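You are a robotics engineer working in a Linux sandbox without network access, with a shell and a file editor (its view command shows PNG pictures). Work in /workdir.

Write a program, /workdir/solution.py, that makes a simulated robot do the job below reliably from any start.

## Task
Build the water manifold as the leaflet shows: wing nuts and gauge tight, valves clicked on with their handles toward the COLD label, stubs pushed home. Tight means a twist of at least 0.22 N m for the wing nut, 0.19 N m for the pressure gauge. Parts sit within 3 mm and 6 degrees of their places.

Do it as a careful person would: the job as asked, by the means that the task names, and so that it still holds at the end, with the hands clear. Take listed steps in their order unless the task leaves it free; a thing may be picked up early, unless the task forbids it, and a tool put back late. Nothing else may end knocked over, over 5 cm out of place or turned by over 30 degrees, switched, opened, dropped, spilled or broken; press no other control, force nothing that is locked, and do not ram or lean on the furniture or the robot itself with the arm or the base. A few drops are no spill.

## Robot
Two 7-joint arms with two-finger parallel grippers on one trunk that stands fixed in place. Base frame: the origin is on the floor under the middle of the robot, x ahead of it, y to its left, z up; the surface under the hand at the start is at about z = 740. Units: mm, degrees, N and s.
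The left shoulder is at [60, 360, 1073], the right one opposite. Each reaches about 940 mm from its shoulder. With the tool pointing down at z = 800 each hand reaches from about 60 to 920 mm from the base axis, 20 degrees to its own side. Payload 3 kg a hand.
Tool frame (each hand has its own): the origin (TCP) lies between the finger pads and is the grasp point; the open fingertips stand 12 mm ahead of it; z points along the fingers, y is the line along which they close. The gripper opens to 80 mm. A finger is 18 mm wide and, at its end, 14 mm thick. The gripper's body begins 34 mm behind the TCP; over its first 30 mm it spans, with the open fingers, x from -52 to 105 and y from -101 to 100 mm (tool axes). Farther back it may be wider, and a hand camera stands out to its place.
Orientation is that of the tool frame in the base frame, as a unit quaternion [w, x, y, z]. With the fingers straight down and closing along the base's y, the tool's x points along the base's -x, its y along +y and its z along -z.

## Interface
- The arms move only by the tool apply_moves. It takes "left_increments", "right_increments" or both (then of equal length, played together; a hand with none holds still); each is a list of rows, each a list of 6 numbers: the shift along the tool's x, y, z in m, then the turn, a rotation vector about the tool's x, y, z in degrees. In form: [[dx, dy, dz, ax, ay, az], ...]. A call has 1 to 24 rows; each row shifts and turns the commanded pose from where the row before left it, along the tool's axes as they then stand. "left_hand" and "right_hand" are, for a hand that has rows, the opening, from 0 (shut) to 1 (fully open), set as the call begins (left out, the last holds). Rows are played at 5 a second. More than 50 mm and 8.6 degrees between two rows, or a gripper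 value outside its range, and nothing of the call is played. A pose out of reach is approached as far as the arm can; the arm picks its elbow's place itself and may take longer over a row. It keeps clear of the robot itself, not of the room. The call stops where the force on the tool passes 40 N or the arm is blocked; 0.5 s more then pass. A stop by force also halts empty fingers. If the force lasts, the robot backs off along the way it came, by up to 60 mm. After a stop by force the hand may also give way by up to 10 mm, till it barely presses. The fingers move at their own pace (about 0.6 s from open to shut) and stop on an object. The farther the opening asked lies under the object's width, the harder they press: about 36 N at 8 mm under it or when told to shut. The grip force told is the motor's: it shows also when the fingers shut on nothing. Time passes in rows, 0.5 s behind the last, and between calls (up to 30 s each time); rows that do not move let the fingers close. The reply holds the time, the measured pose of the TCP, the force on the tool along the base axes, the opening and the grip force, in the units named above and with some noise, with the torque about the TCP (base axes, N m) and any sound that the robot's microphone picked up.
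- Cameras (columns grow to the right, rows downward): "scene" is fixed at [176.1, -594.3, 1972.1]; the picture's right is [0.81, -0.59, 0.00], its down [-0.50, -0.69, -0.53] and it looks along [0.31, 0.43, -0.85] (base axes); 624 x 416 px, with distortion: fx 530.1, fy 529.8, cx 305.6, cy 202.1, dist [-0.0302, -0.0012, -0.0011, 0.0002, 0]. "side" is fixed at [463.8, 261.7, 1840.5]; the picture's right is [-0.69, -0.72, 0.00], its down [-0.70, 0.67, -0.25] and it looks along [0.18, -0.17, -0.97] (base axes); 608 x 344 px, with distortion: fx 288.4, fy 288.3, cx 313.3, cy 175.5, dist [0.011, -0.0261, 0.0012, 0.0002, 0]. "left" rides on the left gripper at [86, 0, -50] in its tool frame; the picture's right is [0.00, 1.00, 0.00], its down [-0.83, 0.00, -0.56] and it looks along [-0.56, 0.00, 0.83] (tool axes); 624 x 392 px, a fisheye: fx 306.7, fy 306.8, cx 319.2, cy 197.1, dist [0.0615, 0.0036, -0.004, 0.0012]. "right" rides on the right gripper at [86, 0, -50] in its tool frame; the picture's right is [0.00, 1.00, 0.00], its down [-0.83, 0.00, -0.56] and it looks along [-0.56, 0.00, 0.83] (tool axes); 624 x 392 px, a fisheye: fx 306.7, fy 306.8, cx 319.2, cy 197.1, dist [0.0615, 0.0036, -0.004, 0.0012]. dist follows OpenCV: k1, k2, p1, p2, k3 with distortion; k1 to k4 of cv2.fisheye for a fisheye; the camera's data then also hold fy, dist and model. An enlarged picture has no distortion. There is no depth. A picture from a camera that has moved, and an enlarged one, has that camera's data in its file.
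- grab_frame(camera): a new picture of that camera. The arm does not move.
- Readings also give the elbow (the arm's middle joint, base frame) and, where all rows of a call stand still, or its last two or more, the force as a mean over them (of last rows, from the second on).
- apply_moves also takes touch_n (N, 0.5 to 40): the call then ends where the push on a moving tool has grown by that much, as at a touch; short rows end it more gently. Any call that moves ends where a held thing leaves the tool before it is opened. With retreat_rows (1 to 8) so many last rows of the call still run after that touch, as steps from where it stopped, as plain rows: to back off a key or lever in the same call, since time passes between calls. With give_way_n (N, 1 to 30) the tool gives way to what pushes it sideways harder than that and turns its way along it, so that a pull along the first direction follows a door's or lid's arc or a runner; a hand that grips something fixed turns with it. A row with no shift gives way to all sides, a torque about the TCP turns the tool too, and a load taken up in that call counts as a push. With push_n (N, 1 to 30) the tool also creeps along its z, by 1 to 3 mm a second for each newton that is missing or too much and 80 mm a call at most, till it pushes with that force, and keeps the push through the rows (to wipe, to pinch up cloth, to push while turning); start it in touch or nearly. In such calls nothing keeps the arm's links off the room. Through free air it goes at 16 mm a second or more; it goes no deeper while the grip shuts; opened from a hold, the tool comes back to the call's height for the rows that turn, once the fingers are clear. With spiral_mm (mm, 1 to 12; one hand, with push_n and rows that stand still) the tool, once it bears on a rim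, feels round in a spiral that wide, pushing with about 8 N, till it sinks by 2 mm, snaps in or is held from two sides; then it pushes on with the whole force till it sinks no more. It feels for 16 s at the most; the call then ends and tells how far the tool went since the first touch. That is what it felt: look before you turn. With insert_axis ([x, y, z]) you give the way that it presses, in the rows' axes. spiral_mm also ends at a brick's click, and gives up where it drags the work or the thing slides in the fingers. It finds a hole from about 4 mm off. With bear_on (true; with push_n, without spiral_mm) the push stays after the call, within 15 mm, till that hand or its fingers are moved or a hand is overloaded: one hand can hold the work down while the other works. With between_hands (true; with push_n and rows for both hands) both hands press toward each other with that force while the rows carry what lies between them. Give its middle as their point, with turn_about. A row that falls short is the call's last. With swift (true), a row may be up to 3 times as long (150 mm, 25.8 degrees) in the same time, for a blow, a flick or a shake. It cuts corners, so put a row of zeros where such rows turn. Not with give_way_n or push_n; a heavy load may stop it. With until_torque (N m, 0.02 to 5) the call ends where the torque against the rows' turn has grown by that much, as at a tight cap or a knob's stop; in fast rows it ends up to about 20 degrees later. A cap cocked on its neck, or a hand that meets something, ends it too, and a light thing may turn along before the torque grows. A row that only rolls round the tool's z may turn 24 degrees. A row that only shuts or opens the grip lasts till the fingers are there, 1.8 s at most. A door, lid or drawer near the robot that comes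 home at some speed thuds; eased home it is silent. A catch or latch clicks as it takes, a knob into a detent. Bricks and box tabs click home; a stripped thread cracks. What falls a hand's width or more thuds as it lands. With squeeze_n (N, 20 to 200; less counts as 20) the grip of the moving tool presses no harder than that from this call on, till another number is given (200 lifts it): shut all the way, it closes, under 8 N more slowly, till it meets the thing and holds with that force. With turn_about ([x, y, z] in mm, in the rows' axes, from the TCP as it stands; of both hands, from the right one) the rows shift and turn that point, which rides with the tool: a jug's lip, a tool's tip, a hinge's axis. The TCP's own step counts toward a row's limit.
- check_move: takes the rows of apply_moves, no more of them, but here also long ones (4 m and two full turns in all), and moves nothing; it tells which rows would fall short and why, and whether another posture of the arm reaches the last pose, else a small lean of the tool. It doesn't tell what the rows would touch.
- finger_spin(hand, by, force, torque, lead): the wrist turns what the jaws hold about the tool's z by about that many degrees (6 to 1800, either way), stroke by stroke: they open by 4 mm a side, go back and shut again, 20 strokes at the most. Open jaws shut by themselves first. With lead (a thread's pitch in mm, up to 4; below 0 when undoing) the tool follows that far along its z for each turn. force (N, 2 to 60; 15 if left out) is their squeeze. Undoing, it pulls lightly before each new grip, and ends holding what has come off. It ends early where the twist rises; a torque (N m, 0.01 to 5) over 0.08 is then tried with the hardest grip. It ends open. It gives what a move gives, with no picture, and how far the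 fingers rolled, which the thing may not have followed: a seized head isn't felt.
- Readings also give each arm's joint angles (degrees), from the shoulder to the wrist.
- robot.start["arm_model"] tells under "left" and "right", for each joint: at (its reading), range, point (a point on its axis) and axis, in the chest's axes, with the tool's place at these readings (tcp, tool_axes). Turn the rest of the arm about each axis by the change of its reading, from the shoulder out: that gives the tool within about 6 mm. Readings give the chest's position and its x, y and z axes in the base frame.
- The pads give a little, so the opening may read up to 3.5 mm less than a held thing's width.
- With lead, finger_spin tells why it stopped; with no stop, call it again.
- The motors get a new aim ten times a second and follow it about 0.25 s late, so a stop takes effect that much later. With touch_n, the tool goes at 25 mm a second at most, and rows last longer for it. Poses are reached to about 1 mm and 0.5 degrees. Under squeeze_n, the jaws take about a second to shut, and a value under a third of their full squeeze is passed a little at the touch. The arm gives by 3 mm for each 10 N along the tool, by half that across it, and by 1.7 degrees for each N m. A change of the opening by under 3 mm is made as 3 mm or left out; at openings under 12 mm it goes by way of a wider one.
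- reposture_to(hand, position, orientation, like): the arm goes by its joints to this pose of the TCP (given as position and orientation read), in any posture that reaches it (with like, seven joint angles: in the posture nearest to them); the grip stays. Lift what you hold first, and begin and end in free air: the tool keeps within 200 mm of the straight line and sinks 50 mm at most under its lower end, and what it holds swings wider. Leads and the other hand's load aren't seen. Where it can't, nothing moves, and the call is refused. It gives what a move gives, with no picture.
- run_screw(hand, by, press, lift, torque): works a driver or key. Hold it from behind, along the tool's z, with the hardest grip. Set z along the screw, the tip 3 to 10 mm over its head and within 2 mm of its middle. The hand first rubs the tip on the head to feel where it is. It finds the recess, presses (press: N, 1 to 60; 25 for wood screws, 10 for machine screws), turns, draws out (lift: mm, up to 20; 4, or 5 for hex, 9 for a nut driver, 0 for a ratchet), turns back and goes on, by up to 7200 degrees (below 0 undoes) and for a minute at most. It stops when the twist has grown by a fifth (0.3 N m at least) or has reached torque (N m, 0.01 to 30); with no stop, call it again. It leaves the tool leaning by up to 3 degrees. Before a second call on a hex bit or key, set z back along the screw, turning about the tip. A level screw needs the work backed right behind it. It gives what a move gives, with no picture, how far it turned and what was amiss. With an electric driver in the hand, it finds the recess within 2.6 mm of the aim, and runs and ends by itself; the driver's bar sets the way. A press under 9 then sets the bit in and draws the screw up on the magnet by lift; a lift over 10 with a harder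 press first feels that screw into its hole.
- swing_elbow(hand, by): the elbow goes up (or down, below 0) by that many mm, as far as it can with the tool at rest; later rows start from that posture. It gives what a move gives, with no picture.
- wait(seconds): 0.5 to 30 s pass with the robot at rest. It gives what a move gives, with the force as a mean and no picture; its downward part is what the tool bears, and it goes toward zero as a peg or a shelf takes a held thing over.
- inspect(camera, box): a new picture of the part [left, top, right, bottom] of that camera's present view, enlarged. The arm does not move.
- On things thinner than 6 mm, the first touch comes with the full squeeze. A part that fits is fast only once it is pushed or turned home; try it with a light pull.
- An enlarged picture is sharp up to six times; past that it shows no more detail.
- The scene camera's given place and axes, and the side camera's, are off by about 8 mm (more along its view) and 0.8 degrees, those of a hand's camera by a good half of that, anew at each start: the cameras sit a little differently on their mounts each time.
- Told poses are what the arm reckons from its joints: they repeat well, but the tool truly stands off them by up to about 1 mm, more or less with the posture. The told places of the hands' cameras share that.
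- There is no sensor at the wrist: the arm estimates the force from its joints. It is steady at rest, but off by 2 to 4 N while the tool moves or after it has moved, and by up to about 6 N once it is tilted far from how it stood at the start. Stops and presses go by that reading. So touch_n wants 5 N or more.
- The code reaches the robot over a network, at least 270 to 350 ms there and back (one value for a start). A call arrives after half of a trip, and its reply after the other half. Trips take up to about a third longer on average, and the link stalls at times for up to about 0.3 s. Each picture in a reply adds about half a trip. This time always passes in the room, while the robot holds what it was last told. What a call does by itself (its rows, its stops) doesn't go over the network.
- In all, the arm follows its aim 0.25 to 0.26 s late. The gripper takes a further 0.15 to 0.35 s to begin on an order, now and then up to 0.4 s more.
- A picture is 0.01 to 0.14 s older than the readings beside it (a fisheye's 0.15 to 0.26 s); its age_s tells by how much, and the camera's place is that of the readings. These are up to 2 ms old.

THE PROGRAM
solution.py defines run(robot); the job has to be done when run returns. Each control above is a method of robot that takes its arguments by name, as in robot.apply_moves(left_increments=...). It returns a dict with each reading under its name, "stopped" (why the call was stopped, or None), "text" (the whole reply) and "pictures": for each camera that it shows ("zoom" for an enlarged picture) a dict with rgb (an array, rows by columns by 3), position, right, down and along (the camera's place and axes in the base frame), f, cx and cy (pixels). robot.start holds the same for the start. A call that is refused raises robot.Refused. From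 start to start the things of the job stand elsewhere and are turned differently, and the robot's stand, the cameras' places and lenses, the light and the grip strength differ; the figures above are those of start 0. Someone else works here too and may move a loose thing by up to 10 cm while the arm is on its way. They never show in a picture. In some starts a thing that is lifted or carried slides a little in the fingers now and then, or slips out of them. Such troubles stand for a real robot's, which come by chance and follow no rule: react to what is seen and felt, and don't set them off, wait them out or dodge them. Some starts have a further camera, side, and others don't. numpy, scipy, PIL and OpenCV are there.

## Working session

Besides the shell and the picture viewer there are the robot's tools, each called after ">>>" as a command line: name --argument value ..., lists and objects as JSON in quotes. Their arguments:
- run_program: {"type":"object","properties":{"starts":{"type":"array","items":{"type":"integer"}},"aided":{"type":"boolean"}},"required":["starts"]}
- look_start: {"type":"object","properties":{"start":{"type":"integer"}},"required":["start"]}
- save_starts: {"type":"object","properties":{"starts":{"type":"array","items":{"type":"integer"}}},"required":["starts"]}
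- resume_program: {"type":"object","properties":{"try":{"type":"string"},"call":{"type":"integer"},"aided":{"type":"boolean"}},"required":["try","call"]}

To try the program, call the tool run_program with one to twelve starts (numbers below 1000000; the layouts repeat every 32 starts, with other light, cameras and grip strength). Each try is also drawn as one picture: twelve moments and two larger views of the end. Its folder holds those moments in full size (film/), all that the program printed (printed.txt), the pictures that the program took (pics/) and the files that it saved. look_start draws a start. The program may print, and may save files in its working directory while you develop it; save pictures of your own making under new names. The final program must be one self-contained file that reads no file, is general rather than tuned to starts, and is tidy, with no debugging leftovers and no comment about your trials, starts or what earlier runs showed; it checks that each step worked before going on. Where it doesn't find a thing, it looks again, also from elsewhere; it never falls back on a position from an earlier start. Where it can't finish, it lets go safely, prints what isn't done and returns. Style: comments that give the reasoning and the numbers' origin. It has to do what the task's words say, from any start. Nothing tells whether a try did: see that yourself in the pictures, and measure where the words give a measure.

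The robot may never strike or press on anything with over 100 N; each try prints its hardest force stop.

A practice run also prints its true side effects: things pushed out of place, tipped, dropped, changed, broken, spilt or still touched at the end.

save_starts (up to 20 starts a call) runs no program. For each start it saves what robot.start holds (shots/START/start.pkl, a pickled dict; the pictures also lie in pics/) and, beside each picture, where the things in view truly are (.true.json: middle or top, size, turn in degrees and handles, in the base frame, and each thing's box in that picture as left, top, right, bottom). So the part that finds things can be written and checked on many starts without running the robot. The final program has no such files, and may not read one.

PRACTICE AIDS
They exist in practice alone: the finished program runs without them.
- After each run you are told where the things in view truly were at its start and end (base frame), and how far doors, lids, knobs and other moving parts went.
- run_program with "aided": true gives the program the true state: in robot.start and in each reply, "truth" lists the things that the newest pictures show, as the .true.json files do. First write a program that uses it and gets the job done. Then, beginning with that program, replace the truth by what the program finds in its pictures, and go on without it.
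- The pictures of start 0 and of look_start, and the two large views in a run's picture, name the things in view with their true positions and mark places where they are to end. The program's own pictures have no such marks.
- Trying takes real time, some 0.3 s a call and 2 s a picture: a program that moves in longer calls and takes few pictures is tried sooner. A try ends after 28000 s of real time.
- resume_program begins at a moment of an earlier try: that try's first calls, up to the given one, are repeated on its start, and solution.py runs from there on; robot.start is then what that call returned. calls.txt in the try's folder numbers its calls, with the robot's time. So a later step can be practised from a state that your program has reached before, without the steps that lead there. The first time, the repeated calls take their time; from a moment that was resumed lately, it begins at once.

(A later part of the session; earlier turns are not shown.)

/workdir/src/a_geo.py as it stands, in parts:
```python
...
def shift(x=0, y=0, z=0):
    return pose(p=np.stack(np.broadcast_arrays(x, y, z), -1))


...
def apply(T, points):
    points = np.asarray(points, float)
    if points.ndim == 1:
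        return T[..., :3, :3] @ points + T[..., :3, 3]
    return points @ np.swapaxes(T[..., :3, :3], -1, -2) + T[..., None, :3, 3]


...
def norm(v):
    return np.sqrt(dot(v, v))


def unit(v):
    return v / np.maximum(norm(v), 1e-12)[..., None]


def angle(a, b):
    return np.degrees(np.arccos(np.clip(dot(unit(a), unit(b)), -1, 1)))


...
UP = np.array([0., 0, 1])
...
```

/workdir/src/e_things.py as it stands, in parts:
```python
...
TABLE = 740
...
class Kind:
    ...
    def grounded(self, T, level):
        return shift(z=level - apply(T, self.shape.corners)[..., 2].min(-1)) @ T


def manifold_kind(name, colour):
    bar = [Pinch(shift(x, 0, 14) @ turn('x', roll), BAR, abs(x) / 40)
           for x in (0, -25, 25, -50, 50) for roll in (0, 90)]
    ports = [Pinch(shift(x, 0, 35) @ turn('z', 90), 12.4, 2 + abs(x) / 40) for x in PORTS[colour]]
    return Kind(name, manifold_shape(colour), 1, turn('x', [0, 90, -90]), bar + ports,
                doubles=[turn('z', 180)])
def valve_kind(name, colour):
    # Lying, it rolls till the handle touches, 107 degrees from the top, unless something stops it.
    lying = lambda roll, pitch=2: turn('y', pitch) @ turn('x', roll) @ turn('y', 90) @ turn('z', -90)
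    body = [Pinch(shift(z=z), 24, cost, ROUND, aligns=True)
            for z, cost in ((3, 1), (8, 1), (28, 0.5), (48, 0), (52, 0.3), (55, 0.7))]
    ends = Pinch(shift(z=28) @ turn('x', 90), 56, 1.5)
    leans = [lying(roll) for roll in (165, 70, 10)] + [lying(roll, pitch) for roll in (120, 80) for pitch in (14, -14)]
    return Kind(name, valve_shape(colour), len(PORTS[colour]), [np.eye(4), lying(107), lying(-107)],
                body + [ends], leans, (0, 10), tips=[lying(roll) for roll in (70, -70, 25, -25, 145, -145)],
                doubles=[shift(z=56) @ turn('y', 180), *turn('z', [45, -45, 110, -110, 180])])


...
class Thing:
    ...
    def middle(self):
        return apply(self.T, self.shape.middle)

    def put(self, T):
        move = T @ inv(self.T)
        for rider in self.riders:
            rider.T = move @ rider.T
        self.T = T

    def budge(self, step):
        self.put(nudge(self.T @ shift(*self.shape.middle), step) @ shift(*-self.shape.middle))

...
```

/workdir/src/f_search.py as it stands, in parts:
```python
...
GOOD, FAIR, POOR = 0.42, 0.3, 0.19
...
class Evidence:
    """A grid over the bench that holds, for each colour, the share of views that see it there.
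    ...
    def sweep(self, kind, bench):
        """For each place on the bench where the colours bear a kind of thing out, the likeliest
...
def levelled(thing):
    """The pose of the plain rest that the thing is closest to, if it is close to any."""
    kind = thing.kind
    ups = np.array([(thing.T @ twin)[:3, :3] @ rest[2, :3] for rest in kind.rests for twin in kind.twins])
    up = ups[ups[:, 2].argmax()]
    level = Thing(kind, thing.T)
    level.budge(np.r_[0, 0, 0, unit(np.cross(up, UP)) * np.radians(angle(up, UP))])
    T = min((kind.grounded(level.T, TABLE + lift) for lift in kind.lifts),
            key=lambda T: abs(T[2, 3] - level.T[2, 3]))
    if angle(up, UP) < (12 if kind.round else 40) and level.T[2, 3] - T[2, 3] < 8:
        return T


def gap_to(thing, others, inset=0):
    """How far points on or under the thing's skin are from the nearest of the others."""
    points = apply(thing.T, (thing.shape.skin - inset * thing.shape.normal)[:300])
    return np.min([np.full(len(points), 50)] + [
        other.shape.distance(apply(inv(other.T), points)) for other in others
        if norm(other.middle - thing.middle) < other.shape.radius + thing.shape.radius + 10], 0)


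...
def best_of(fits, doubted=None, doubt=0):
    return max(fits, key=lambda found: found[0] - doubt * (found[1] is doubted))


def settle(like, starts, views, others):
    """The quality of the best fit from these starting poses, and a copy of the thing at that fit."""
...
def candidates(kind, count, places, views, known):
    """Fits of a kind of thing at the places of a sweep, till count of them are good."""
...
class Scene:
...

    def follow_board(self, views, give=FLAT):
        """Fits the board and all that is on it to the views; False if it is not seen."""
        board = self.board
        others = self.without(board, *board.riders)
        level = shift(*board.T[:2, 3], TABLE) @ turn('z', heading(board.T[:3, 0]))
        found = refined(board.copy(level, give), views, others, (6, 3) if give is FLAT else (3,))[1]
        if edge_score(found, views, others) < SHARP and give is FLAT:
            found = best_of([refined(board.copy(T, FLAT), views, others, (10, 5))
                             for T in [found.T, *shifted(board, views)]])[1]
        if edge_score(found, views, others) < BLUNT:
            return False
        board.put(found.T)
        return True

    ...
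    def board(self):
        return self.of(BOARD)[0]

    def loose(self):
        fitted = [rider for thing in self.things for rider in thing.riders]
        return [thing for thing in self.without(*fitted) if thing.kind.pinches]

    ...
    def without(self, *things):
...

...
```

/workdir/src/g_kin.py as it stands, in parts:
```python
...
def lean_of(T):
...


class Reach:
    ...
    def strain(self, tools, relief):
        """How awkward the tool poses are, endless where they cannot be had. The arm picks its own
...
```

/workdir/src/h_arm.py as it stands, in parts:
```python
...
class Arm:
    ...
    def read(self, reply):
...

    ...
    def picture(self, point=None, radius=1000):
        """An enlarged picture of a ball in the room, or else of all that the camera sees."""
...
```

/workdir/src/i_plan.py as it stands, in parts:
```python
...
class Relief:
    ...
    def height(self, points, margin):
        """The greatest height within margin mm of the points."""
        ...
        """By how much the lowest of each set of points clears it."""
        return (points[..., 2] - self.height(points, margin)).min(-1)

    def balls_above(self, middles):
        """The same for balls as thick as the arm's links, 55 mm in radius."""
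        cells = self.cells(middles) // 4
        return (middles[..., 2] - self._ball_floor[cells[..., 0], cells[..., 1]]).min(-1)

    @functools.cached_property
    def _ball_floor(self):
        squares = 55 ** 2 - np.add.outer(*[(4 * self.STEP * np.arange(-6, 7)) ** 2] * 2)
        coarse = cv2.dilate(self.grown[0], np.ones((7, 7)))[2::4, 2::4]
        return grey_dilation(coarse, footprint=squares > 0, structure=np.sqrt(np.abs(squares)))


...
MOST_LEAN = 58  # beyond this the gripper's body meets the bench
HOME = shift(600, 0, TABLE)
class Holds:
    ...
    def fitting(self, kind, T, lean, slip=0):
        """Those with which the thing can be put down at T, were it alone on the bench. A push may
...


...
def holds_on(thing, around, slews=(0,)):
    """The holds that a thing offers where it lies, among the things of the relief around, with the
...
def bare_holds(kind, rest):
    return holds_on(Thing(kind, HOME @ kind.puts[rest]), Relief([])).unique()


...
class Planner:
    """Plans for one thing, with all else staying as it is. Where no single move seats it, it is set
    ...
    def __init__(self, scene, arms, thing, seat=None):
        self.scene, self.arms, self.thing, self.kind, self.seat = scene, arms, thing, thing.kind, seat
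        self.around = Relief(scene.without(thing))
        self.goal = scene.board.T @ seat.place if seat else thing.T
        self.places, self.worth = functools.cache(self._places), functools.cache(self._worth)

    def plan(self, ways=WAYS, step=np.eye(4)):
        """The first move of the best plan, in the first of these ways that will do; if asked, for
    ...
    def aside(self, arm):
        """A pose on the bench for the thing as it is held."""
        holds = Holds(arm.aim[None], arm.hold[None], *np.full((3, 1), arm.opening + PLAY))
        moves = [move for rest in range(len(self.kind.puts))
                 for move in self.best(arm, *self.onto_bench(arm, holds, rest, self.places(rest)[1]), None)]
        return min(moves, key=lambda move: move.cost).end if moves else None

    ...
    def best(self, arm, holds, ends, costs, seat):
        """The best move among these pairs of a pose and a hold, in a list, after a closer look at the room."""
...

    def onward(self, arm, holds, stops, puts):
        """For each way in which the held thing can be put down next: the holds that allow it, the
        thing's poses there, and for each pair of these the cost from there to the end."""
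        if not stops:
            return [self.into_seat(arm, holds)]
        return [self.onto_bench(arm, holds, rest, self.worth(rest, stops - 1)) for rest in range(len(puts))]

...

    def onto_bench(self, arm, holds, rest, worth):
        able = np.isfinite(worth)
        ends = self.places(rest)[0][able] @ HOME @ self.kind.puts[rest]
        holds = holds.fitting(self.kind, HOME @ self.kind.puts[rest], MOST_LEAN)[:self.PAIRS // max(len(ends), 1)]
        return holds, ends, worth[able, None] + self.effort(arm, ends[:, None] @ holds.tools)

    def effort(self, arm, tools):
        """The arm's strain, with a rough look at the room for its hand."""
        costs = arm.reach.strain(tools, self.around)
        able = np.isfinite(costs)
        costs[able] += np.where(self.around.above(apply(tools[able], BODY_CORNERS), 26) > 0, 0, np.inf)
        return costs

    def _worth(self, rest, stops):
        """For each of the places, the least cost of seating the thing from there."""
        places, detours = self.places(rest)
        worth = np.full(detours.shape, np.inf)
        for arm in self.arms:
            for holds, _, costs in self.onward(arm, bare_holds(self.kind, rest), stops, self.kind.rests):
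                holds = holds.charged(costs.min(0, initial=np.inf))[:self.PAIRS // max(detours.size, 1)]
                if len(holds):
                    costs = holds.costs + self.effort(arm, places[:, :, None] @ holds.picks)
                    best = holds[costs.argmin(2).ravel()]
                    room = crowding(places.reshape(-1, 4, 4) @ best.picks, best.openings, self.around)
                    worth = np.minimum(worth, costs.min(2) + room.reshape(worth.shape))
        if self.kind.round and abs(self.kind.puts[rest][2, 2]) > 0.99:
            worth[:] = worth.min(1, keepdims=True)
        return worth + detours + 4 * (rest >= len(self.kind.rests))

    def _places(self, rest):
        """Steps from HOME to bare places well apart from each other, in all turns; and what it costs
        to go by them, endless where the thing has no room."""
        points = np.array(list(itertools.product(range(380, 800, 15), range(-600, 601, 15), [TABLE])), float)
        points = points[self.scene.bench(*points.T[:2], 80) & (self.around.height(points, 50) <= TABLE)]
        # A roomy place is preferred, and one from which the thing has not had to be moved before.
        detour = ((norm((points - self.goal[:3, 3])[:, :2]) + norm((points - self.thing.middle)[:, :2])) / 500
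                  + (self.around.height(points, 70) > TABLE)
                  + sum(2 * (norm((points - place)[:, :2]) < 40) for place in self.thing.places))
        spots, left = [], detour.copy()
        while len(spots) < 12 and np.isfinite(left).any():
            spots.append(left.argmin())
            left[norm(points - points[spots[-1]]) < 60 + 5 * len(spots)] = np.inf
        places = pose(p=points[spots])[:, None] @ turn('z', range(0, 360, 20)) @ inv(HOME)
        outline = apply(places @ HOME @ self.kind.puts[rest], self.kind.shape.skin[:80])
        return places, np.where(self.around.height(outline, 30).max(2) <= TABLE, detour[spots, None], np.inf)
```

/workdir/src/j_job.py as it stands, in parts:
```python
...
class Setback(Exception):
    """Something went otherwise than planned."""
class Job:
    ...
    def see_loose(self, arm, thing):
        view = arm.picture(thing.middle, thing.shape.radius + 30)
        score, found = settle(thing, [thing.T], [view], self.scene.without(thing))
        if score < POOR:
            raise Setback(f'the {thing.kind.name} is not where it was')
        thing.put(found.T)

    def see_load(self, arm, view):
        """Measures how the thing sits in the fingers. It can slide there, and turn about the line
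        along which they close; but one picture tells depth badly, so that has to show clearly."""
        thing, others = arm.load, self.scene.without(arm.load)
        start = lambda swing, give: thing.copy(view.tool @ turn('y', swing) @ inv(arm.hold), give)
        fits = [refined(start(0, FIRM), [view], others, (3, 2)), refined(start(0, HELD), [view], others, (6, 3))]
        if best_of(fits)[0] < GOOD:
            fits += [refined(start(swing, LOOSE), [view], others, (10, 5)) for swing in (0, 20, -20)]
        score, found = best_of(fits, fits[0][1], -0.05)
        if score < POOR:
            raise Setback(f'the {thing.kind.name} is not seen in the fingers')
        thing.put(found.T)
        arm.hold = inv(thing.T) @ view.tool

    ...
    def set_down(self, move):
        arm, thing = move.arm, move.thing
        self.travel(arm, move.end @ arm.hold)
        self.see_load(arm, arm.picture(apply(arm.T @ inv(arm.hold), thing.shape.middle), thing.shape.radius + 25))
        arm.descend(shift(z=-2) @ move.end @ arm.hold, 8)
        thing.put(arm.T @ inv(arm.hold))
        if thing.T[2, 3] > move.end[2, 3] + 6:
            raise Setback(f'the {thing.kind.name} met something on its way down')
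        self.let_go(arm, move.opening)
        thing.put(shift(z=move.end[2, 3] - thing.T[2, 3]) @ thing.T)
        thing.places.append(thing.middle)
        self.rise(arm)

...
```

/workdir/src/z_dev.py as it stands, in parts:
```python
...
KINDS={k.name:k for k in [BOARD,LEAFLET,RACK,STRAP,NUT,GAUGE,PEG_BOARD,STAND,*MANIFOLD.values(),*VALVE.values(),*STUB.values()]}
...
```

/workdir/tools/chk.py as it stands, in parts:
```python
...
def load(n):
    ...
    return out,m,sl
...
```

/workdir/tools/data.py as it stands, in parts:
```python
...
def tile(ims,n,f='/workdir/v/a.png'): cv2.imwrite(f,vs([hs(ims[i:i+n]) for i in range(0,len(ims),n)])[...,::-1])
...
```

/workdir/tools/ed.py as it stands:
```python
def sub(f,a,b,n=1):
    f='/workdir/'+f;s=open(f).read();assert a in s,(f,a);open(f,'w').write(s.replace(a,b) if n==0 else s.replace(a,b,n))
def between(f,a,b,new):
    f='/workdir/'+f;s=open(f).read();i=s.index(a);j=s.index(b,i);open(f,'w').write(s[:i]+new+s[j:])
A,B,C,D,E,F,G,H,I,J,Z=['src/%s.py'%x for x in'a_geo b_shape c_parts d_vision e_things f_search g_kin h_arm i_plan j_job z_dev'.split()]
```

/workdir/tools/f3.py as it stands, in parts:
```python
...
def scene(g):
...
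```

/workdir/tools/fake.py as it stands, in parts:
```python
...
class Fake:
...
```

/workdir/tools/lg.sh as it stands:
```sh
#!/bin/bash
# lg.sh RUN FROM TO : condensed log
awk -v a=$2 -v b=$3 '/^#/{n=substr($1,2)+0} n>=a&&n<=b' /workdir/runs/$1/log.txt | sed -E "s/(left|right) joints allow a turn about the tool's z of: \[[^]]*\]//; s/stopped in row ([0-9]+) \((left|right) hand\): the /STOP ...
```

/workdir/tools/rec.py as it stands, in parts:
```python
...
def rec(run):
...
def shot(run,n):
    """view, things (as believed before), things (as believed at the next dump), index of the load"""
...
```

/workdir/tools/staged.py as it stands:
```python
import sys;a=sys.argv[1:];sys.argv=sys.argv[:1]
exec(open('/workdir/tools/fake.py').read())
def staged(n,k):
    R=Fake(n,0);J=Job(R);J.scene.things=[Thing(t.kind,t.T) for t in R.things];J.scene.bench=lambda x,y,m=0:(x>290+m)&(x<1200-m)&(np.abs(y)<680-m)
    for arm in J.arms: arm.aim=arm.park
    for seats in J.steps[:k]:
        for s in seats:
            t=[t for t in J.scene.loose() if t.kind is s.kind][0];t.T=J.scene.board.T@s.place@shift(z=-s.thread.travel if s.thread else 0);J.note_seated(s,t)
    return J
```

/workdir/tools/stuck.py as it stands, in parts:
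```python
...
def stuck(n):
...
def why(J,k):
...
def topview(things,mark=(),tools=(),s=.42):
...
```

```bash
cd /workdir && tools/lg.sh 032_start84 49 92 | grep -v "^#[67][0-9]" | cut -c1-190; grep -n "strap \[" runs/032_start84/log.txt | head
```

```text
#49 t 138.1 l n4 d38 a0 p [471.8 39.9 847.5] F [ 0.3 -1 1.4] Mz 0.14 o 22.3 
 fit board (6, 3) q 0.44 e 0.62 [0 -0.1 0.9 -0.2 0.1 0.1]
 fit hot manifold (5, 2) q 0.74 [ 0.2 -0.4 0.4 0.3 0 0 ]
== pick @50 t 138 right strap at [ 530.9 -425.1 748.3] lean 5/5 to [388.3 43.7 781.8] strap at the closed end cost 3.3
#51 t 143.5 l n18 d568 a123 p [ 418.3 560 1049.5] F [ 1.1 -2.8 0.7] Mz 0.09 o 22.3 
#52 t 146.6 r n11 d298 a68 hand: 1.0 p [ 530.5 -425.2 826.4] F [-2.2 0.3 -1.3] Mz -0.12 o 79.9 
== see_loose @52 t 147 right 
 fit strap (10, 5) q 0.75 [ 1.2 -1.2 -0.7 0.1 0.1 0 ]
 fit strap (6, 3) q 0.75 [ 0 0 -0.5 0.1 0 0 ]
 fit strap (6, 3) q 0.75 [ 1.2 -1.2 -0.5 0.1 0 0 ]
#54 t 152.6 r n7 d74 a0 touch_n: 8, hand: 0.42 p [ 532.5 -426.5 754.9] F [-0.3 -0.1 -0.1] Mz -0.09 o 33.6 
#55 t 154.1 r n1 d0 a0 hand: 0.0 p [ 532.4 -426.5 755 ] F [-0.4 0.2 -0.3] Mz -0.08 o 0.0 
!! SETBACK the fingers did not get the strap
== free_hand @55 t 154 left
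#56 t 155.5 l n1 d0 a0 hand: 0.4 p [ 418.6 559.6 1049.3] F [ 1.1 -2.5 0.3] Mz 0.07 o 32.4 
#57 t 156.8 l n2 d0 a0 p [ 418.6 559.6 1049.3] F [ 1.1 -2.5 0.2] Mz 0.07 o 32.4 
== free_hand @57 t 157 right
#58 t 158.2 r n1 d0 a0 hand: 0.12 p [ 532.4 -426.5 755 ] F [-0.5 -0.2 -0.1] Mz -0.08 o 10.1 
#59 t 160.1 r n5 d73 a0 p [ 532.2 -426.5 828.1] F [-0.8 1.2 -0.5] Mz -0.10 o 10.1 
== survey @59 t 160
#81 t 201.1 r n13 d428 a69 hand: 1.0 p [ 759.6 -444.6 1081.8] F [-2.7 0 -0.7] Mz -0.05 o 79.9 
 hot manifold [521.8 6.1 784.4] tilt 0
 cold manifold [475.9 -64.2 784.7] tilt 0
 board [488.8 -22.5 775 ] tilt 0
 leaflet [1013.5 -0.5 895.2] tilt 0
 gauge stand [669.9 227.8 749.5] tilt 0
 peg board [506.6 297 750.3] tilt 0
 blue stub [ 773.4 -191.8 792.9] tilt 0
 blue stub [ 812.5 -323.2 793.3] tilt 0
 red stub [ 825.8 -367.1 793.1] tilt 0
 red stub [ 786.1 -235.6 793.1] tilt 0
 blue stub [ 799.2 -279.4 793.2] tilt 0
 red valve [663 324.9 751.5] tilt 92
 strap [ 635.8 -497.1 748.5] tilt 0
 blue valve [461.6 298.5 763.2] tilt 94
 blue valve [505.8 426.7 753.6] tilt 91
 red valve [393.2 348.7 751.9] tilt 92
 blue valve [574 420.4 751.7] tilt 92
 wing nut [ 574.3 -324 749.2] tilt 90
 wing nut [ 882.1 -445.9 748.7] tilt 90
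 strap [ 515.1 -343 748.4] tilt 0
 gauge [658 94.5 766.5] tilt 180
 rack [ 799.6 -279.4 756.5] tilt 0
 missing [] mounts [array([ 1.9, -4.9, 0.4, 0 , -0.1, 0.6]), array([-0.9, 1.9, -0.9, -0.5, -0.3, -0.3])]
== pick @82 t 201 right strap at [ 515.1 -343 748.4] lean 0/0 to [386.7 44.3 780.6] strap at the closed end cost 3.7
#83 cpu 18.2 t 223.3 r n13 d383 a23 hand: 1.0 p [ 515.3 -344 827.1] F [-0.4 0.7 -1 ] Mz -0.11 o 79.9 
== see_loose @83 t 223 right 
 fit strap (10, 5) q 0.76 [ 0.2 -0.4 -0.3 0 0.4 0.1]
 fit strap (6, 3) q 0.76 [ 0.1 0 0.1 0.1 0 0 ]
 fit strap (6, 3) q 0.76 [ 0.3 -0.4 0.1 0.1 0 0.1]
#85 t 229.1 r n7 d73 a0 touch_n: 8, hand: 0.42 p [ 516.5 -343.8 754.3] F [-0.7 0.2 0.2] Mz 0.02 o 33.6 
#86 t 230.8 r n1 d0 a0 hand: 0.0 p [ 516.3 -343.9 753.2] F [-1.6 -0.3 1 ] Mz 0.00 o 23.5 
== insert @86 t 231 right strap at [ 515.4 -343.5 748.3] lean 0/0 to [386.7 44.3 780.6] strap at the closed end cost 3.0
#87 t 234.9 r n16 d490 a54 p [386.3 43.8 845.9] F [-0.7 -0.5 -1.8] Mz -0.19 o 23.5 
 fit strap (3, 2) q 0.74 [-0.4 -0.1 1.4 -0.1 -0.3 -0.1]
 fit strap (6, 3) q 0.74 [-0.4 -0.1 1.4 -0.1 -0.3 -0.1]
 fit board (6, 3) q 0.55 e 0.79 [ 0.5 -0.6 0.2 -0.1 0.3 0.1]
#89 t 238.0 r n3 d28 a1 touch_n: 8 p [387.6 42.6 819.8] F [-1.2 1 -1.9] Mz -0.11 o 23.5 
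 fit strap (3, 2) q 0.76 [0 0 0 0 0 -0.]
 fit strap (6, 3) q 0.76 [0 0 0 0 0 -0.]
 fit board (3,) q 0.50 e 0.79 [ 0.1 -0.2 0.3 -0.2 0.3 -0.1]
#91 t 243.0 r n15 d29 a0 touch_n: 8 p [387.9 42.6 794.1] F [-0.7 0.8 1.4] Mz -0.01 o 23.5 STOP15 force
#92 t 244.4 r n1 d0 a0 hand: 0.42 p [387.9 42.5 794.1] F [-0.5 1 1.4] Mz -0.02 o 33.6 
40:    strap [ 530.9 -425.1  748.3] tilt 0
41:    strap [ 636.4 -498.1  748. ] tilt 0
174:    strap [ 635.8 -497.1  748.5] tilt 0
181:    strap [ 515.1 -343.   748.4] tilt 0
1047:    strap [591.6 -89.5 789.4] tilt 0
1054:    strap [387.4  44.  789.1] tilt 0
1114:    strap [591.5 -89.4 789.4] tilt 0
1121:    strap [387.3  44.2 789.3] tilt 0
1180:    strap [591.8 -89.6 789.2] tilt 0
1187:    strap [387.7  44.1 788.8] tilt 0
```

```bash
cd /workdir && cat tools/stuck.py; grep -n "SETBACK\|== pick @5\|== survey\|== set_down @5" runs/032_start84/log.txt | tail -20; grep -n "blue valve \[" runs/032_start84/log.txt | tail -15
```

```text
exec(open('/workdir/tools/staged.py').read())
def stuck(n):
    th,k=pickle.load(open(f'/tmp/stuck{n}.pkl','rb'));J=staged(n,0)
    J.scene.things=[Thing(KINDS[a],T) for a,T,l in th]
    for t,(a,T,l) in zip(J.scene.things,th):
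        if not l and t.kind.pinches:
            for s in sum(J.steps,[]):
                if s.kind is t.kind and not s.thing and s.admits(J.scene.board,t.T): J.note_seated(s,t);break
    return J,k
def why(J,k):
    seats=[s for s in J.steps[k] if not s.thing];print('  empty',[s.name for s in seats],'board',J.scene.board.T[:2,3].round(),round(heading(J.scene.board.T[:3,0])))
    for t in J.scene.loose():
        if t.kind not in [s.kind for s in seats]: continue
        around=Relief(J.scene.without(t));H=holds_on(t,around);H0=holds_on(t,Relief([]))
        msg='  %s at %s up %s holds %d/%d'%(t.kind.name,t.middle.round(),t.T[2,:3].round(2),len(H),len(H0))
        for arm in J.arms:
            if not len(H): break
            T=H.picks;c=arm.reach;sp=c.spans(T)
            if not sp.any(): msg+=' | %s nospan min %.0f'%(arm.name[0],c.stretch(T).min());continue
            msg+=' | %s span %d ok %d'%(arm.name[0],sp.sum(),np.isfinite(c.strain(T,around)).sum())
        P=Planner(J.scene,J.arms,t,[s for s in seats if s.kind is t.kind][0])
        print(msg,'worth',[[int(np.isfinite(P.worth(r,st)).sum()) for r in range(len(t.kind.puts))] for st in (0,1)])
if __name__=='x' and a:
  for n in map(int,a):
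    print(n);why(*stuck(n))
def topview(things,mark=(),tools=(),s=.42):
    im=np.full((int(850*s),int(1400*s),3),235,np.uint8);P=lambda p:np.int32(np.c_[700-p[:,1],1100-p[:,0]]*s*16)
    it=[(apply(t.T,c),col) for t in things for c,col in t.shape.pieces]
    for p,col in sorted(it,key=lambda x:x[0][:,2].max()): cv2.fillConvexPoly(im,cv2.convexHull(P(p)),tuple(map(int,RGB[col])),cv2.LINE_AA,4)
    for t in mark: cv2.circle(im,tuple(P(t.middle[None])[0]),int(16*s*(t.shape.radius+8)),(255,0,255),1,cv2.LINE_AA,4)
    for T in tools: cv2.polylines(im,[cv2.convexHull(P(apply(T,box(20,102,(-64,-34)))))],True,(0,150,0),1,cv2.LINE_AA,4)
    return im
5:== survey @2 t 2
121:== pick @50 t 138  right strap at [ 530.9 -425.1  748.3] lean 5/5 to [388.3  43.7 781.8] strap at the closed end cost 3.3
131:!! SETBACK the fingers did not get the strap
138:== survey @59 t 160
1004:!! SETBACK no way to bring the cold valve 3
1011:== survey @487 t 1199
1059:== pick @510 t 1241  left blue valve at [461.  298.3 763.4] lean 46/5 to [805.1 169.9 753.9] bench cost 22.3
1074:!! SETBACK no way to bring the cold valve 3
1079:== survey @515 t 1263
1126:== pick @537 t 1306  left blue valve at [461.1 298.5 763.7] lean 11/55 to [405.1 387.5 763. ] bench cost 22.5
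1141:!! SETBACK no way to bring the cold valve 3
1146:== survey @542 t 1330
1192:!! SETBACK no way to bring the cold valve 3
1197:== survey @565 t 1381
1245:== pick @588 t 1422  left blue valve at [461.  298.4 763.7] lean 41/10 to [805.1 169.9 753.9] bench cost 21.3
1261:== set_down @593 t 1445 left blue valve at [461.8 297.8 764.7] lean 39/5 to [805.1 169.9 753.9] bench cost 20.8
1271:== pick @598 t 1458  left blue valve at [785.1 148.7 758.1] lean 47/45 to [644.5 104.  740.2] bench cost 9.7
1276:!! SETBACK the blue valve is not where it was
175:    blue valve [461.6 298.5 763.2] tilt 94
176:    blue valve [505.8 426.7 753.6] tilt 91
178:    blue valve [574.  420.4 751.7] tilt 92
1048:    blue valve [461.  298.3 763.4] tilt 92
1049:    blue valve [442.4 -48.7 820.6] tilt 0
1051:    blue valve [400.7 -21.4 820.4] tilt 0
1115:    blue valve [461.1 298.5 763.7] tilt 93
1116:    blue valve [442.3 -48.5 820.8] tilt 0
1118:    blue valve [400.6 -21.2 820.6] tilt 0
1181:    blue valve [461.6 298.4 763.3] tilt 94
1182:    blue valve [442.7 -48.6 820.5] tilt 0
1184:    blue valve [401.  -21.3 820.2] tilt 0
1234:    blue valve [461.  298.4 763.7] tilt 91
1235:    blue valve [442.5 -48.4 821. ] tilt 0
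1237:    blue valve [400.8 -21.  820.7] tilt 0
```

```bash
cd /workdir && cat tools/staged.py | head -40; cat > /tmp/c.py <<'E'
exec(open('/workdir/tools/rec.py').read())
run='032_start84'
ims=[]
for n in (513,540,591):
    v,th,nx=shot(run,n);ims.append(v.rgb)
tile(ims,3)
E
python3 /tmp/c.py
```

```text
import sys;a=sys.argv[1:];sys.argv=sys.argv[:1]
exec(open('/workdir/tools/fake.py').read())
def staged(n,k):
    R=Fake(n,0);J=Job(R);J.scene.things=[Thing(t.kind,t.T) for t in R.things];J.scene.bench=lambda x,y,m=0:(x>290+m)&(x<1200-m)&(np.abs(y)<680-m)
    for arm in J.arms: arm.aim=arm.park
    for seats in J.steps[:k]:
        for s in seats:
            t=[t for t in J.scene.loose() if t.kind is s.kind][0];t.T=J.scene.board.T@s.place@shift(z=-s.thread.travel if s.thread else 0);J.note_seated(s,t)
    return J
```

View /workdir/v/a.png

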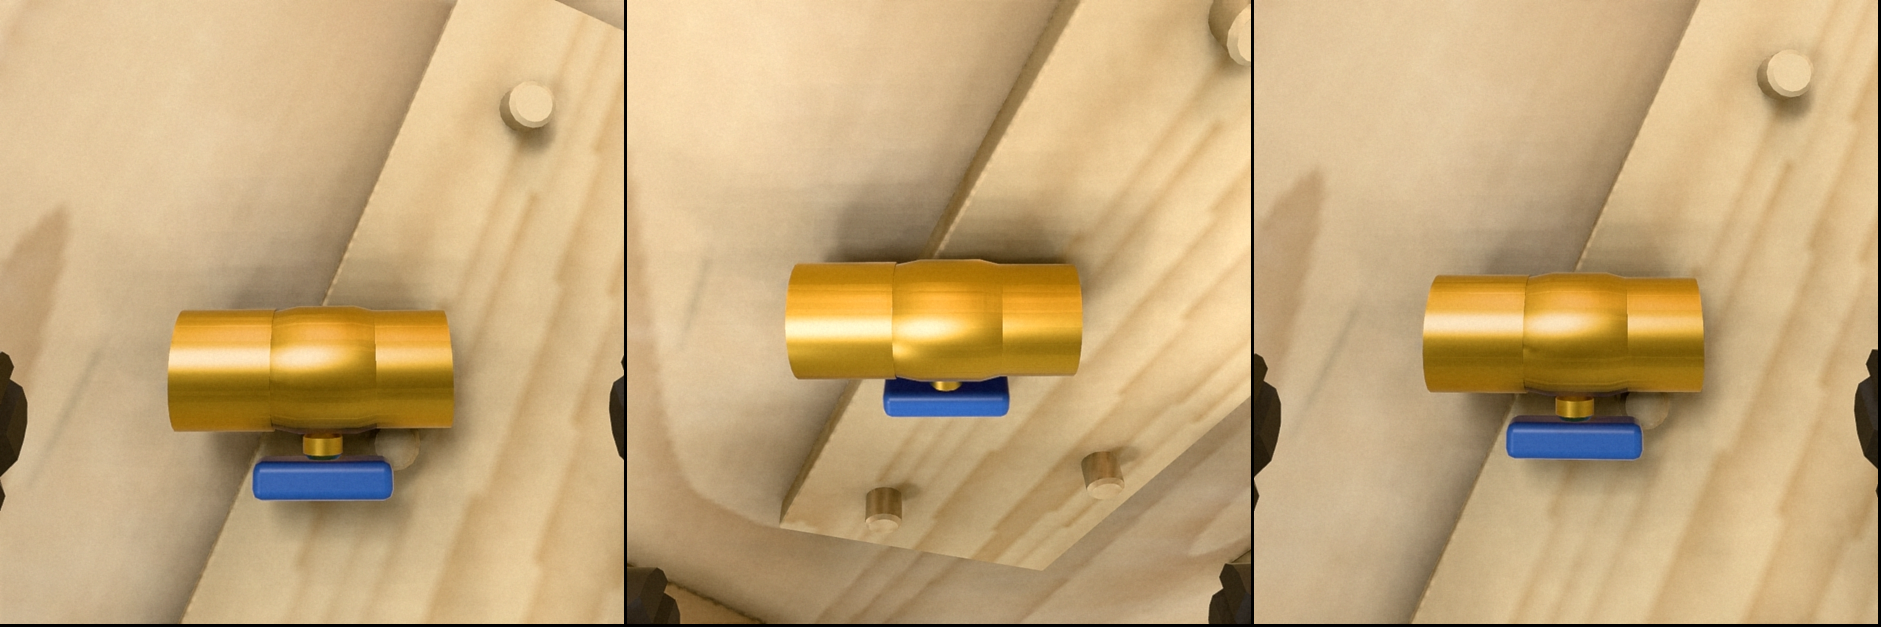

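```bash
cd /workdir && cat >> tools/rec.py <<'E'
def job_at(run,call):
    R=Fake(int(run.split('start')[1])%32,0);R.start=pickle.load(open(f'/workdir/runs/{run}/start.pkl','rb'));J=Job(R);d=rec(run)[1][call]
    th=J.scene.things=[Thing(KINDS[n],T,g) for n,T,g in d['things']];J.surveys=d['surveys']
    for x,(i,fast) in zip(sum(J.steps,[]),d['seats']):
        x.fast=fast
        if i is not None: x.thing=th[i];J.scene.board.riders.append(th[i])
    for a,(a.mount,a.wood,a.aim,i,a.hold,a.opening) in zip(J.arms,d['arms']): a.load=None if i is None else th[i]
    into,size=d['bench']
    J.scene.bench=lambda x,y,margin=0:(np.abs(apply(into,np.stack(np.broadcast_arrays(x,y,0),-1))[...,:2])<np.array(size)/2-margin).all(-1)
    return J
E
cat > /tmp/d.py <<'E'
exec(open('/workdir/tools/rec.py').read())
src=open('/workdir/tools/stuck.py').read();exec(src[src.index('def why'):src.index("if __name__")]+src[src.index('def topview'):])
run='032_start84'
print(sorted(rec(run)[1])[-8:])
J=job_at(run,487);why(J,4)
t=[t for t in J.scene.loose() if t.kind.name=='blue valve'][0]
P=Planner(J.scene,J.arms,t,[s for s in J.steps[4] if not s.thing][0])
print(P.places(0)[0][:,0]@HOME[:,3])
H=holds_on(t,P.around)
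for k in range(0,len(H),max(1,len(H)//25)): print(H.tools[k][:3,3],H.tools[k][:3,2],H.tools[k][:3,1],H.widths[k],'%.1f'%H.costs[k],[float(a.reach.strain(H.picks[k:k+1],P.around)[0].round(1)) for a in J.arms])
cv2.imwrite('/workdir/v/a.png',topview(J.scene.things,[t]+[Thing(t.kind,p[0]@HOME) for p in P.places(0)[0]],s=.7)[...,::-1])
E
python3 /tmp/d.py
```

```text
[483, 510, 513, 537, 540, 563, 588, 598]Traceback (most recent call last):
  File "/tmp/d.py", line 5, in <module>
    J=job_at(run,487);why(J,4)
  File "<string>", line 29, in job_at
KeyError: 487
```

View /workdir/v/a.png

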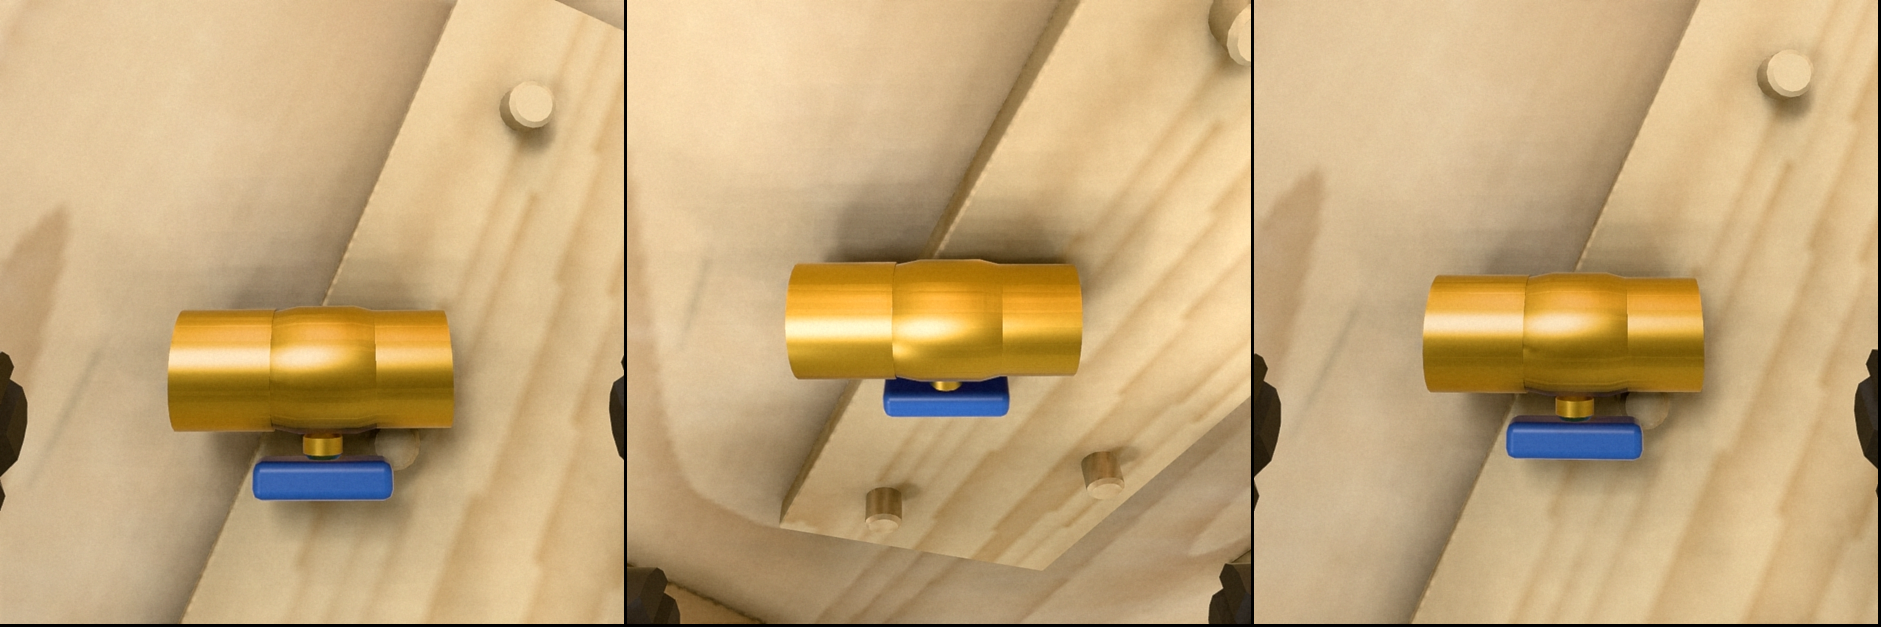

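```bash
cd /workdir && sed -i 's/job_at(run,487)/job_at(run,483)/' /tmp/d.py && python3 /tmp/d.py
```

```text
[483, 510, 513, 537, 540, 563, 588, 598]
  empty ['cold valve 3'] board [491. -23.] -33
  blue valve at [462. 299. 763.] up [ 0.98 -0.18 -0.07] holds 75/81 | l span 69 ok 32 | r span 52 ok 45 worth [[209, 0, 0, 0, 0, 0, 0, 0, 0], [216, 62, 64, 0, 0, 62, 62, 76, 78]]
[[ 380.  225.  740.    1.]
 [ 380.  300.  740.    1.]
 [ 635.  105.  740.    1.]
 [ 380.  375.  740.    1.]
 [ 710.  105.  740.    1.]
 [ 635.  330.  740.    1.]
 [ 395. -180.  740.    1.]
 [ 755.   30.  740.    1.]
 [ 485. -240.  740.    1.]
 [ 635.  420.  740.    1.]
 [ 785.  150.  740.    1.]
 [ 725.  330.  740.    1.]]
[ 3.36 -0.62 51.75] [-0.98  0.18 -0.  ] [ 0.18  0.98 -0.  ] 24.0 0.9 [inf, 0.0]
[ 2.38 -0.44 54.82] [-0.98  0.18 -0.09] [-0.18 -0.98  0.  ] 24.0 1.2 [inf, 0.0]
[ 1.09 -0.2  54.92] [-0.92  0.17 -0.34] [ 0.18  0.98 -0.  ] 24.0 1.3 [inf, 0.0]
[ 5.66 -1.05 51.58] [-0.98  0.18  0.09] [-0.18 -0.98  0.  ] 24.0 1.3 [2.0, 0.3]
[ 1.83 -0.34 54.87] [-0.95  0.18 -0.26] [ 0.18  0.98 -0.  ] 24.0 1.3 [inf, 0.0]
[ 4.06 -0.75 54.7 ] [-0.98  0.18  0.09] [-0.18 -0.98  0.  ] 24.0 1.4 [2.1, 0.2]
[ 4.77 -0.88 54.65] [-0.97  0.18  0.17] [ 0.18  0.98 -0.  ] 24.0 1.5 [0.8, 0.9]
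[ 7.54 -1.4  51.44] [-0.95  0.18  0.26] [-0.18 -0.98  0.  ] 24.0 1.7 [0.1, 2.3]
[-0. -0. 28.] [-0.98  0.17  0.  ] [-0. -0. -1.] 56.0 2.1 [inf, inf]
[ 0.35 -0.06 27.97] [-0.97  0.26 -0.  ] [-0.  0.  1.] 56.0 2.2 [inf, 0.3]
[ 0.3  -0.05 54.98] [-0.89  0.17 -0.42] [-0.18 -0.98  0.  ] 24.0 2.3 [inf, 0.1]
[ 1.14 -0.21 27.92] [-1.  0.  0.] [-0. -0. -1.] 56.0 2.4 [inf, inf]
[ 1.29 -0.24 54.91] [-0.95  0.18  0.26] [-0.18 -0.98  0.  ] 24.0 2.4 [0.2, 2.2]
[ 1.66 -0.31 27.88] [-1.   -0.09  0.  ] [-0. -0. -1.] 56.0 2.6 [inf, inf]
[ 0.  0. 55.] [-0.92  0.17  0.34] [ 0.18  0.98 -0.  ] 24.0 2.6 [0.0, inf]
[ 2.06 -0.38 27.85] [-0.98 -0.17  0.  ] [-0. -0. -1.] 56.0 2.8 [inf, inf]
[ 2.37 -0.44 27.83] [-0.97 -0.26  0.  ] [-0. -0. -1.] 56.0 3.0 [inf, inf]
[ 0.85 -0.16 54.94] [-0.89  0.17  0.42] [-0.18 -0.98  0.  ] 24.0 3.3 [0.1, inf]
[ 2.64 -0.49 27.81] [-0.91 -0.42  0.  ] [-0.  0.  1.] 56.0 3.6 [inf, inf]
[ 2.52 -0.47 27.81] [-0.77  0.64 -0.  ] [-0. -0. -1.] 56.0 3.7 [0.0, 0.4]
[ 2.3  -0.43 27.83] [-0.82  0.57 -0.  ] [-0.  0.  1.] 56.0 3.9 [inf, 0.0]
[ 9.54 -1.77  2.3 ] [-0.89  0.17 -0.42] [-0.18 -0.98  0.  ] 24.0 4.4 [inf, 0.0]
[ 2.64 -0.49 27.81] [-0.64  0.77 -0.  ] [-0. -0. -1.] 56.0 4.8 [0.0, 0.0]
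[10.51 -1.95  2.22] [-0.85  0.16 -0.5 ] [ 0.18  0.98 -0.  ] 24.0 4.9 [inf, 0.2]
[ 2.53 -0.47 27.81] [-0.57  0.82 -0.  ] [-0. -0. -1.] 56.0 5.7 [0.0, 0.0]
```

```bash
cd /workdir && cp -r src old/src_2130 && cat > /tmp/e.py <<'E'
exec(open('/workdir/tools/ed.py').read())
sub(E,'''        return shift(z=level - apply(T, self.shape.corners)[..., 2].min(-1)) @ T
''','''        return shift(z=level - apply(T, self.shape.corners)[..., 2].min(-1)) @ T

    def righting(self, T):
        """The number of the rest that is nearest to T, and the rotation vector that leads to it."""
        ups = np.array([(T @ self.twins)[:, :3, :3] @ rest[2, :3] for rest in self.rests])
        rest, twin = np.unravel_index(ups[..., 2].argmax(), ups.shape[:2])
        return rest, unit(np.cross(ups[rest, twin], UP)) * np.radians(angle(ups[rest, twin], UP))
''')
sub(E,"tips=[lying(roll) for roll in (70, -70, 25, -25, 145, -145)],","tips=[lying(roll * side) for roll in (25, 45, 65, 85, 125, 145) for side in (1, -1)],")
between(F,"    kind = thing.kind\n    ups =","def gap_to",'''    kind, level = thing.kind, Thing(thing.kind, thing.T)
    spin = kind.righting(thing.T)[1]
    level.budge(np.r_[0, 0, 0, spin])
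    T = min((kind.grounded(level.T, TABLE + lift) for lift in kind.lifts),
            key=lambda T: abs(T[2, 3] - level.T[2, 3]))
    if np.degrees(norm(spin)) < (12 if kind.round else 40) and level.T[2, 3] - T[2, 3] < 8:
        return T


''')
sub(F,'''    def follow_board(self''','''    def follow(self, thing, view):
        """Fits a loose thing to a close view, in which it may have rolled away; False if it is not
        seen. A search in one picture is easily misled, so its find has to be good."""
        others = self.without(thing)
        score, found = settle(thing, [thing.T], [view], others)
        if score < GOOD:
            fits = candidates(thing.kind, 1, Evidence([view], others).sweep(thing.kind, self.bench), [view], others)
            score, found = best_of([(score, found)] + [each for each in fits if each[0] > GOOD])
        if score > FAIR:
            thing.put(found.T)
        return score > FAIR

    def follow_board(self''')
between(J,"        view = arm.picture(thing.middle, thing.shape.radius + 30)\n        score","\n    def see_load",'''        if not self.scene.follow(thing, arm.picture(thing.middle, thing.shape.radius + 30)):
            raise Setback(f'the {thing.kind.name} is not where it was')
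''')
sub(J,'''        thing.put(shift(z=move.end[2, 3] - thing.T[2, 3]) @ thing.T)
''','''        spin = thing.kind.righting(thing.T)[1]
        thing.budge(np.r_[np.cross(spin, UP) * (thing.middle[2] - TABLE), spin])       # it rolls into its rest
        thing.put(thing.kind.grounded(thing.T, TABLE))
''')
# planner
sub(I,"HOME @ kind.puts[rest]), Relief","HOME @ kind.rests[rest]), Relief")
sub(I,"        self.places, self.worth = functools.cache(self._places), functools.cache(self._worth)\n","        self.worth = functools.cache(self._worth)\n")
between(I,"        moves = [move for rest in range","        return min(moves, key=lambda move: move.cost).end",'''        moves = [move for put in self.kind.puts
                 for move in self.best(arm, *self.onto_bench(arm, holds, put, self.places[1]), None)]
''')
sub(I,"        return [self.onto_bench(arm, holds, rest, self.worth(rest, stops - 1)) for rest in range(len(puts))]",
"        return [self.onto_bench(arm, holds, put, self.worth(self.kind.righting(put)[0], stops - 1)) for put in puts]")
between(I,"    def onto_bench","    def effort",'''    def onto_bench(self, arm, holds, put, worth):
        ends = self.places[0] @ HOME @ put
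        # The farther a thing has to roll into its rest, the less sure is where it ends.
        worth = worth + 4 * norm(self.kind.righting(put)[1]) ** 0.5
        able = np.isfinite(worth)
        able[able] = self.around.height(apply(ends[able], self.kind.shape.skin[:80]), 30).max(1) <= TABLE
        holds = holds[:len(holds) * able.any()].fitting(self.kind, HOME @ put, MOST_LEAN)
        holds = holds[:self.PAIRS // max(able.sum(), 1)]
        return holds, ends[able], worth[able, None] + self.effort(arm, ends[able, None] @ holds.tools)

''')
sub(I,"        places, detours = self.places(rest)\n","        places, detours = self.places\n")
sub(I,"abs(self.kind.puts[rest][2, 2]) > 0.99","abs(self.kind.rests[rest][2, 2]) > 0.99")
sub(I,"        return worth + detours + 4 * (rest >= len(self.kind.rests))","        return worth + detours")
sub(I,'''    def _places(self, rest):
        """Steps from HOME to bare places well apart from each other, in all turns; and what it costs
        to go by them, endless where the thing has no room."""''','''    @functools.cached_property
    def places(self):
        """Steps from HOME to bare places well apart from each other, in all turns; and what it costs
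        to go by them."""''')
sub(I,'''        outline = apply(places @ HOME @ self.kind.puts[rest], self.kind.shape.skin[:80])
        return places, np.where(self.around.height(outline, 30).max(2) <= TABLE, detour[spots, None], np.inf)
''','''        return places, np.broadcast_to(detour[spots, None], places.shape[:2])
''')
sub('tools/stuck.py',"range(len(t.kind.puts))","range(len(t.kind.rests))")
E
python3 /tmp/e.py; cat > /tmp/d.py <<'E'
exec(open('/workdir/tools/rec.py').read())
src=open('/workdir/tools/stuck.py').read();exec(src[src.index('def why'):src.index("if __name__")]+src[src.index('def topview'):])
run='032_start84'
for c in (483,510,513,537,540,563,588):
    J=job_at(run,c)
    t=[t for t in J.scene.loose() if t.kind.name=='blue valve'][0]
    t0=time.time();P=Planner(J.scene,J.arms,t,[s for s in J.steps[4] if not s.thing][0]);m=P.plan()
    print(c,m and (m.arm.name,m.hold[:3,3],'lean %.0f %.0f'%(lean_of(m.pick),lean_of(m.end@m.hold)),m.end[:3,3],m.end[2,:3],round(m.cost,1)),'%.1f s'%(time.time()-t0))
E
python3 /tmp/d.py; cat tools/plan.py tools/ps.sh tools/all.sh
```

```text
483 ('left', array([ 8.51, -1.58, 51.37]), 'lean 16 19', array([408.2 , 220.62, 753.9 ]), array([ 1.  , -0.09, -0.03]), np.float64(15.9)) 1.8 s
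510 ('right', array([ 7.37, -1.81, 51.76]), 'lean 3 9', array([408.  , 305.53, 753.9 ]), array([ 1.  , -0.09, -0.03]), np.float64(16.5)) 1.5 s
513 ('right', array([ 3.87, -0.52, 51.79]), 'lean 3 3', array([408.  , 230.53, 753.9 ]), array([ 1.  , -0.09, -0.03]), np.float64(15.2)) 1.5 s
537 ('right', array([ 6.04, -1.08, 51.68]), 'lean 2 6', array([408.  , 305.53, 753.9 ]), array([ 1.  , -0.09, -0.03]), np.float64(16.0)) 1.6 s
540 ('right', array([ 3.99, -0.58, 51.75]), 'lean 4 4', array([408.  , 305.53, 753.9 ]), array([ 1.  , -0.09, -0.03]), np.float64(15.5)) 1.4 s
563 ('right', array([ 5.87, -1.16, 51.57]), 'lean 1 7', array([408.  , 305.53, 753.9 ]), array([ 1.  , -0.09, -0.03]), np.float64(15.6)) 1.4 s
588 ('right', array([ 7.56, -1.93, 51.85]), 'lean 4 10', array([408.  , 305.53, 753.9 ]), array([ 1.  , -0.09, -0.03]), np.float64(16.7)) 1.5 s
exec(open('/workdir/tools/staged.py').read())
for n in map(int,a):
    J=staged(n,0);log=[];t0=time.time();worst=0;ok='OK';rng=np.random.default_rng(n+100*int(os.environ.get('MOVE',0)))
    if os.environ.get('MOVE'):
        R=Fake(n,int(os.environ['MOVE']));R.things=J.scene.things
        for t in J.scene.loose():
            if t.kind not in STUB.values() and levelled(t) is not None and abs(t.kind.grounded(t.T,TABLE)[2,3]-t.T[2,3])<3: R.scatter(t,shift(*t.middle)@turn('z',rng.uniform(-30,30))@shift(*-t.middle)@t.T,30)
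    def done(m):
        log.append('%s%s%d/%d%s'%(m.arm.name[0],m.thing.kind.name.split()[-1][0],round(lean_of(m.pick)),round(lean_of(m.end@m.hold)),('' if m.seat else '*')+'S'*bool(abs(m.opening-m.width-10)>.1 and abs(m.opening-m.width-28)>.1)+'V'*bool(m.width==14)+'T'*(not m.seat and any(np.allclose(m.end[2,:3],r[2,:3]) for r in m.thing.kind.tips))))
        for arm in J.arms: arm.aim=arm.park
        m.arm.aim=shift(z=70)@m.end@m.hold;m.thing.T=m.end
        if log[-1][-1]=='T': m.thing.T=m.end@inv(min(m.thing.kind.tips,key=lambda r:norm(r[2,:3]-m.end[2,:3])))@min(m.thing.kind.rests[1:],key=lambda r:norm(r[2,:3]-m.end[2,:3]))
        if not m.seat: m.thing.places.append(m.thing.middle);m.thing.budge(np.r_[rng.normal(0,1.5,2),0,0,0,rng.normal(0,.04)])
        if m.seat:
            J.note_seated(m.seat,m.thing);m.seat.fast=True
            if m.seat.thread: J.over_seat(m.seat,m.seat.thread.height,range(-105,121,15),m.seat.thread.clear);m.thing.T=shift(z=-m.seat.thread.travel)@m.end
            if m.seat.push: J.over_seat(m.seat,m.thing.shape.corners[:,2].max()+12,[0],0)
            if m.seat.handle: J.over_seat(m.seat,54,[0,8],34)
    def drag(arm,t,tool,o,step): log.append('DRAG%s%s%d/%d/o%d'%(arm.name[0],t.kind.name.split()[-1][0],norm(step[:3,3]),round(lean_of(tool)),o));t.T=step@t.T
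    J.pick=lambda p,m:J.scene.failed.append(m.pick) or m;J.insert=J.set_down=done;J.drag=drag
    try:
        for k,seats in enumerate(J.steps):
            for _ in range(25):
                t1=time.time();go=J.advance(seats);worst=max(worst,time.time()-t1)
                if not go: break
            else: raise Setback('loop')
    except Setback as e:
        ok='FAIL %s'%e;pickle.dump(([(t.kind.name,t.T,t in J.scene.loose()) for t in J.scene.things],k),open(f'/tmp/stuck{n}.pkl','wb'))
    print(n,ok,'moves %d cpu %.0f worst %.1f'%(len(log),time.time()-t0,worst),' '.join(log),flush=True)
cat /tmp/even.txt /tmp/odd.txt | sort -n | awk '{s="";for(i=9;i<=NF;i++) if($i~/[STVD]/) s=s" "$i; if($2=="OK") print $1,$2,$4,$6,$8,s; else print}' | cut -c1-230
#!/bin/bash
python3 $1 $(seq 1 2 31) > /tmp/odd.txt 2>&1 & python3 $1 $(seq 0 2 30) > /tmp/even.txt 2>&1; wait
```

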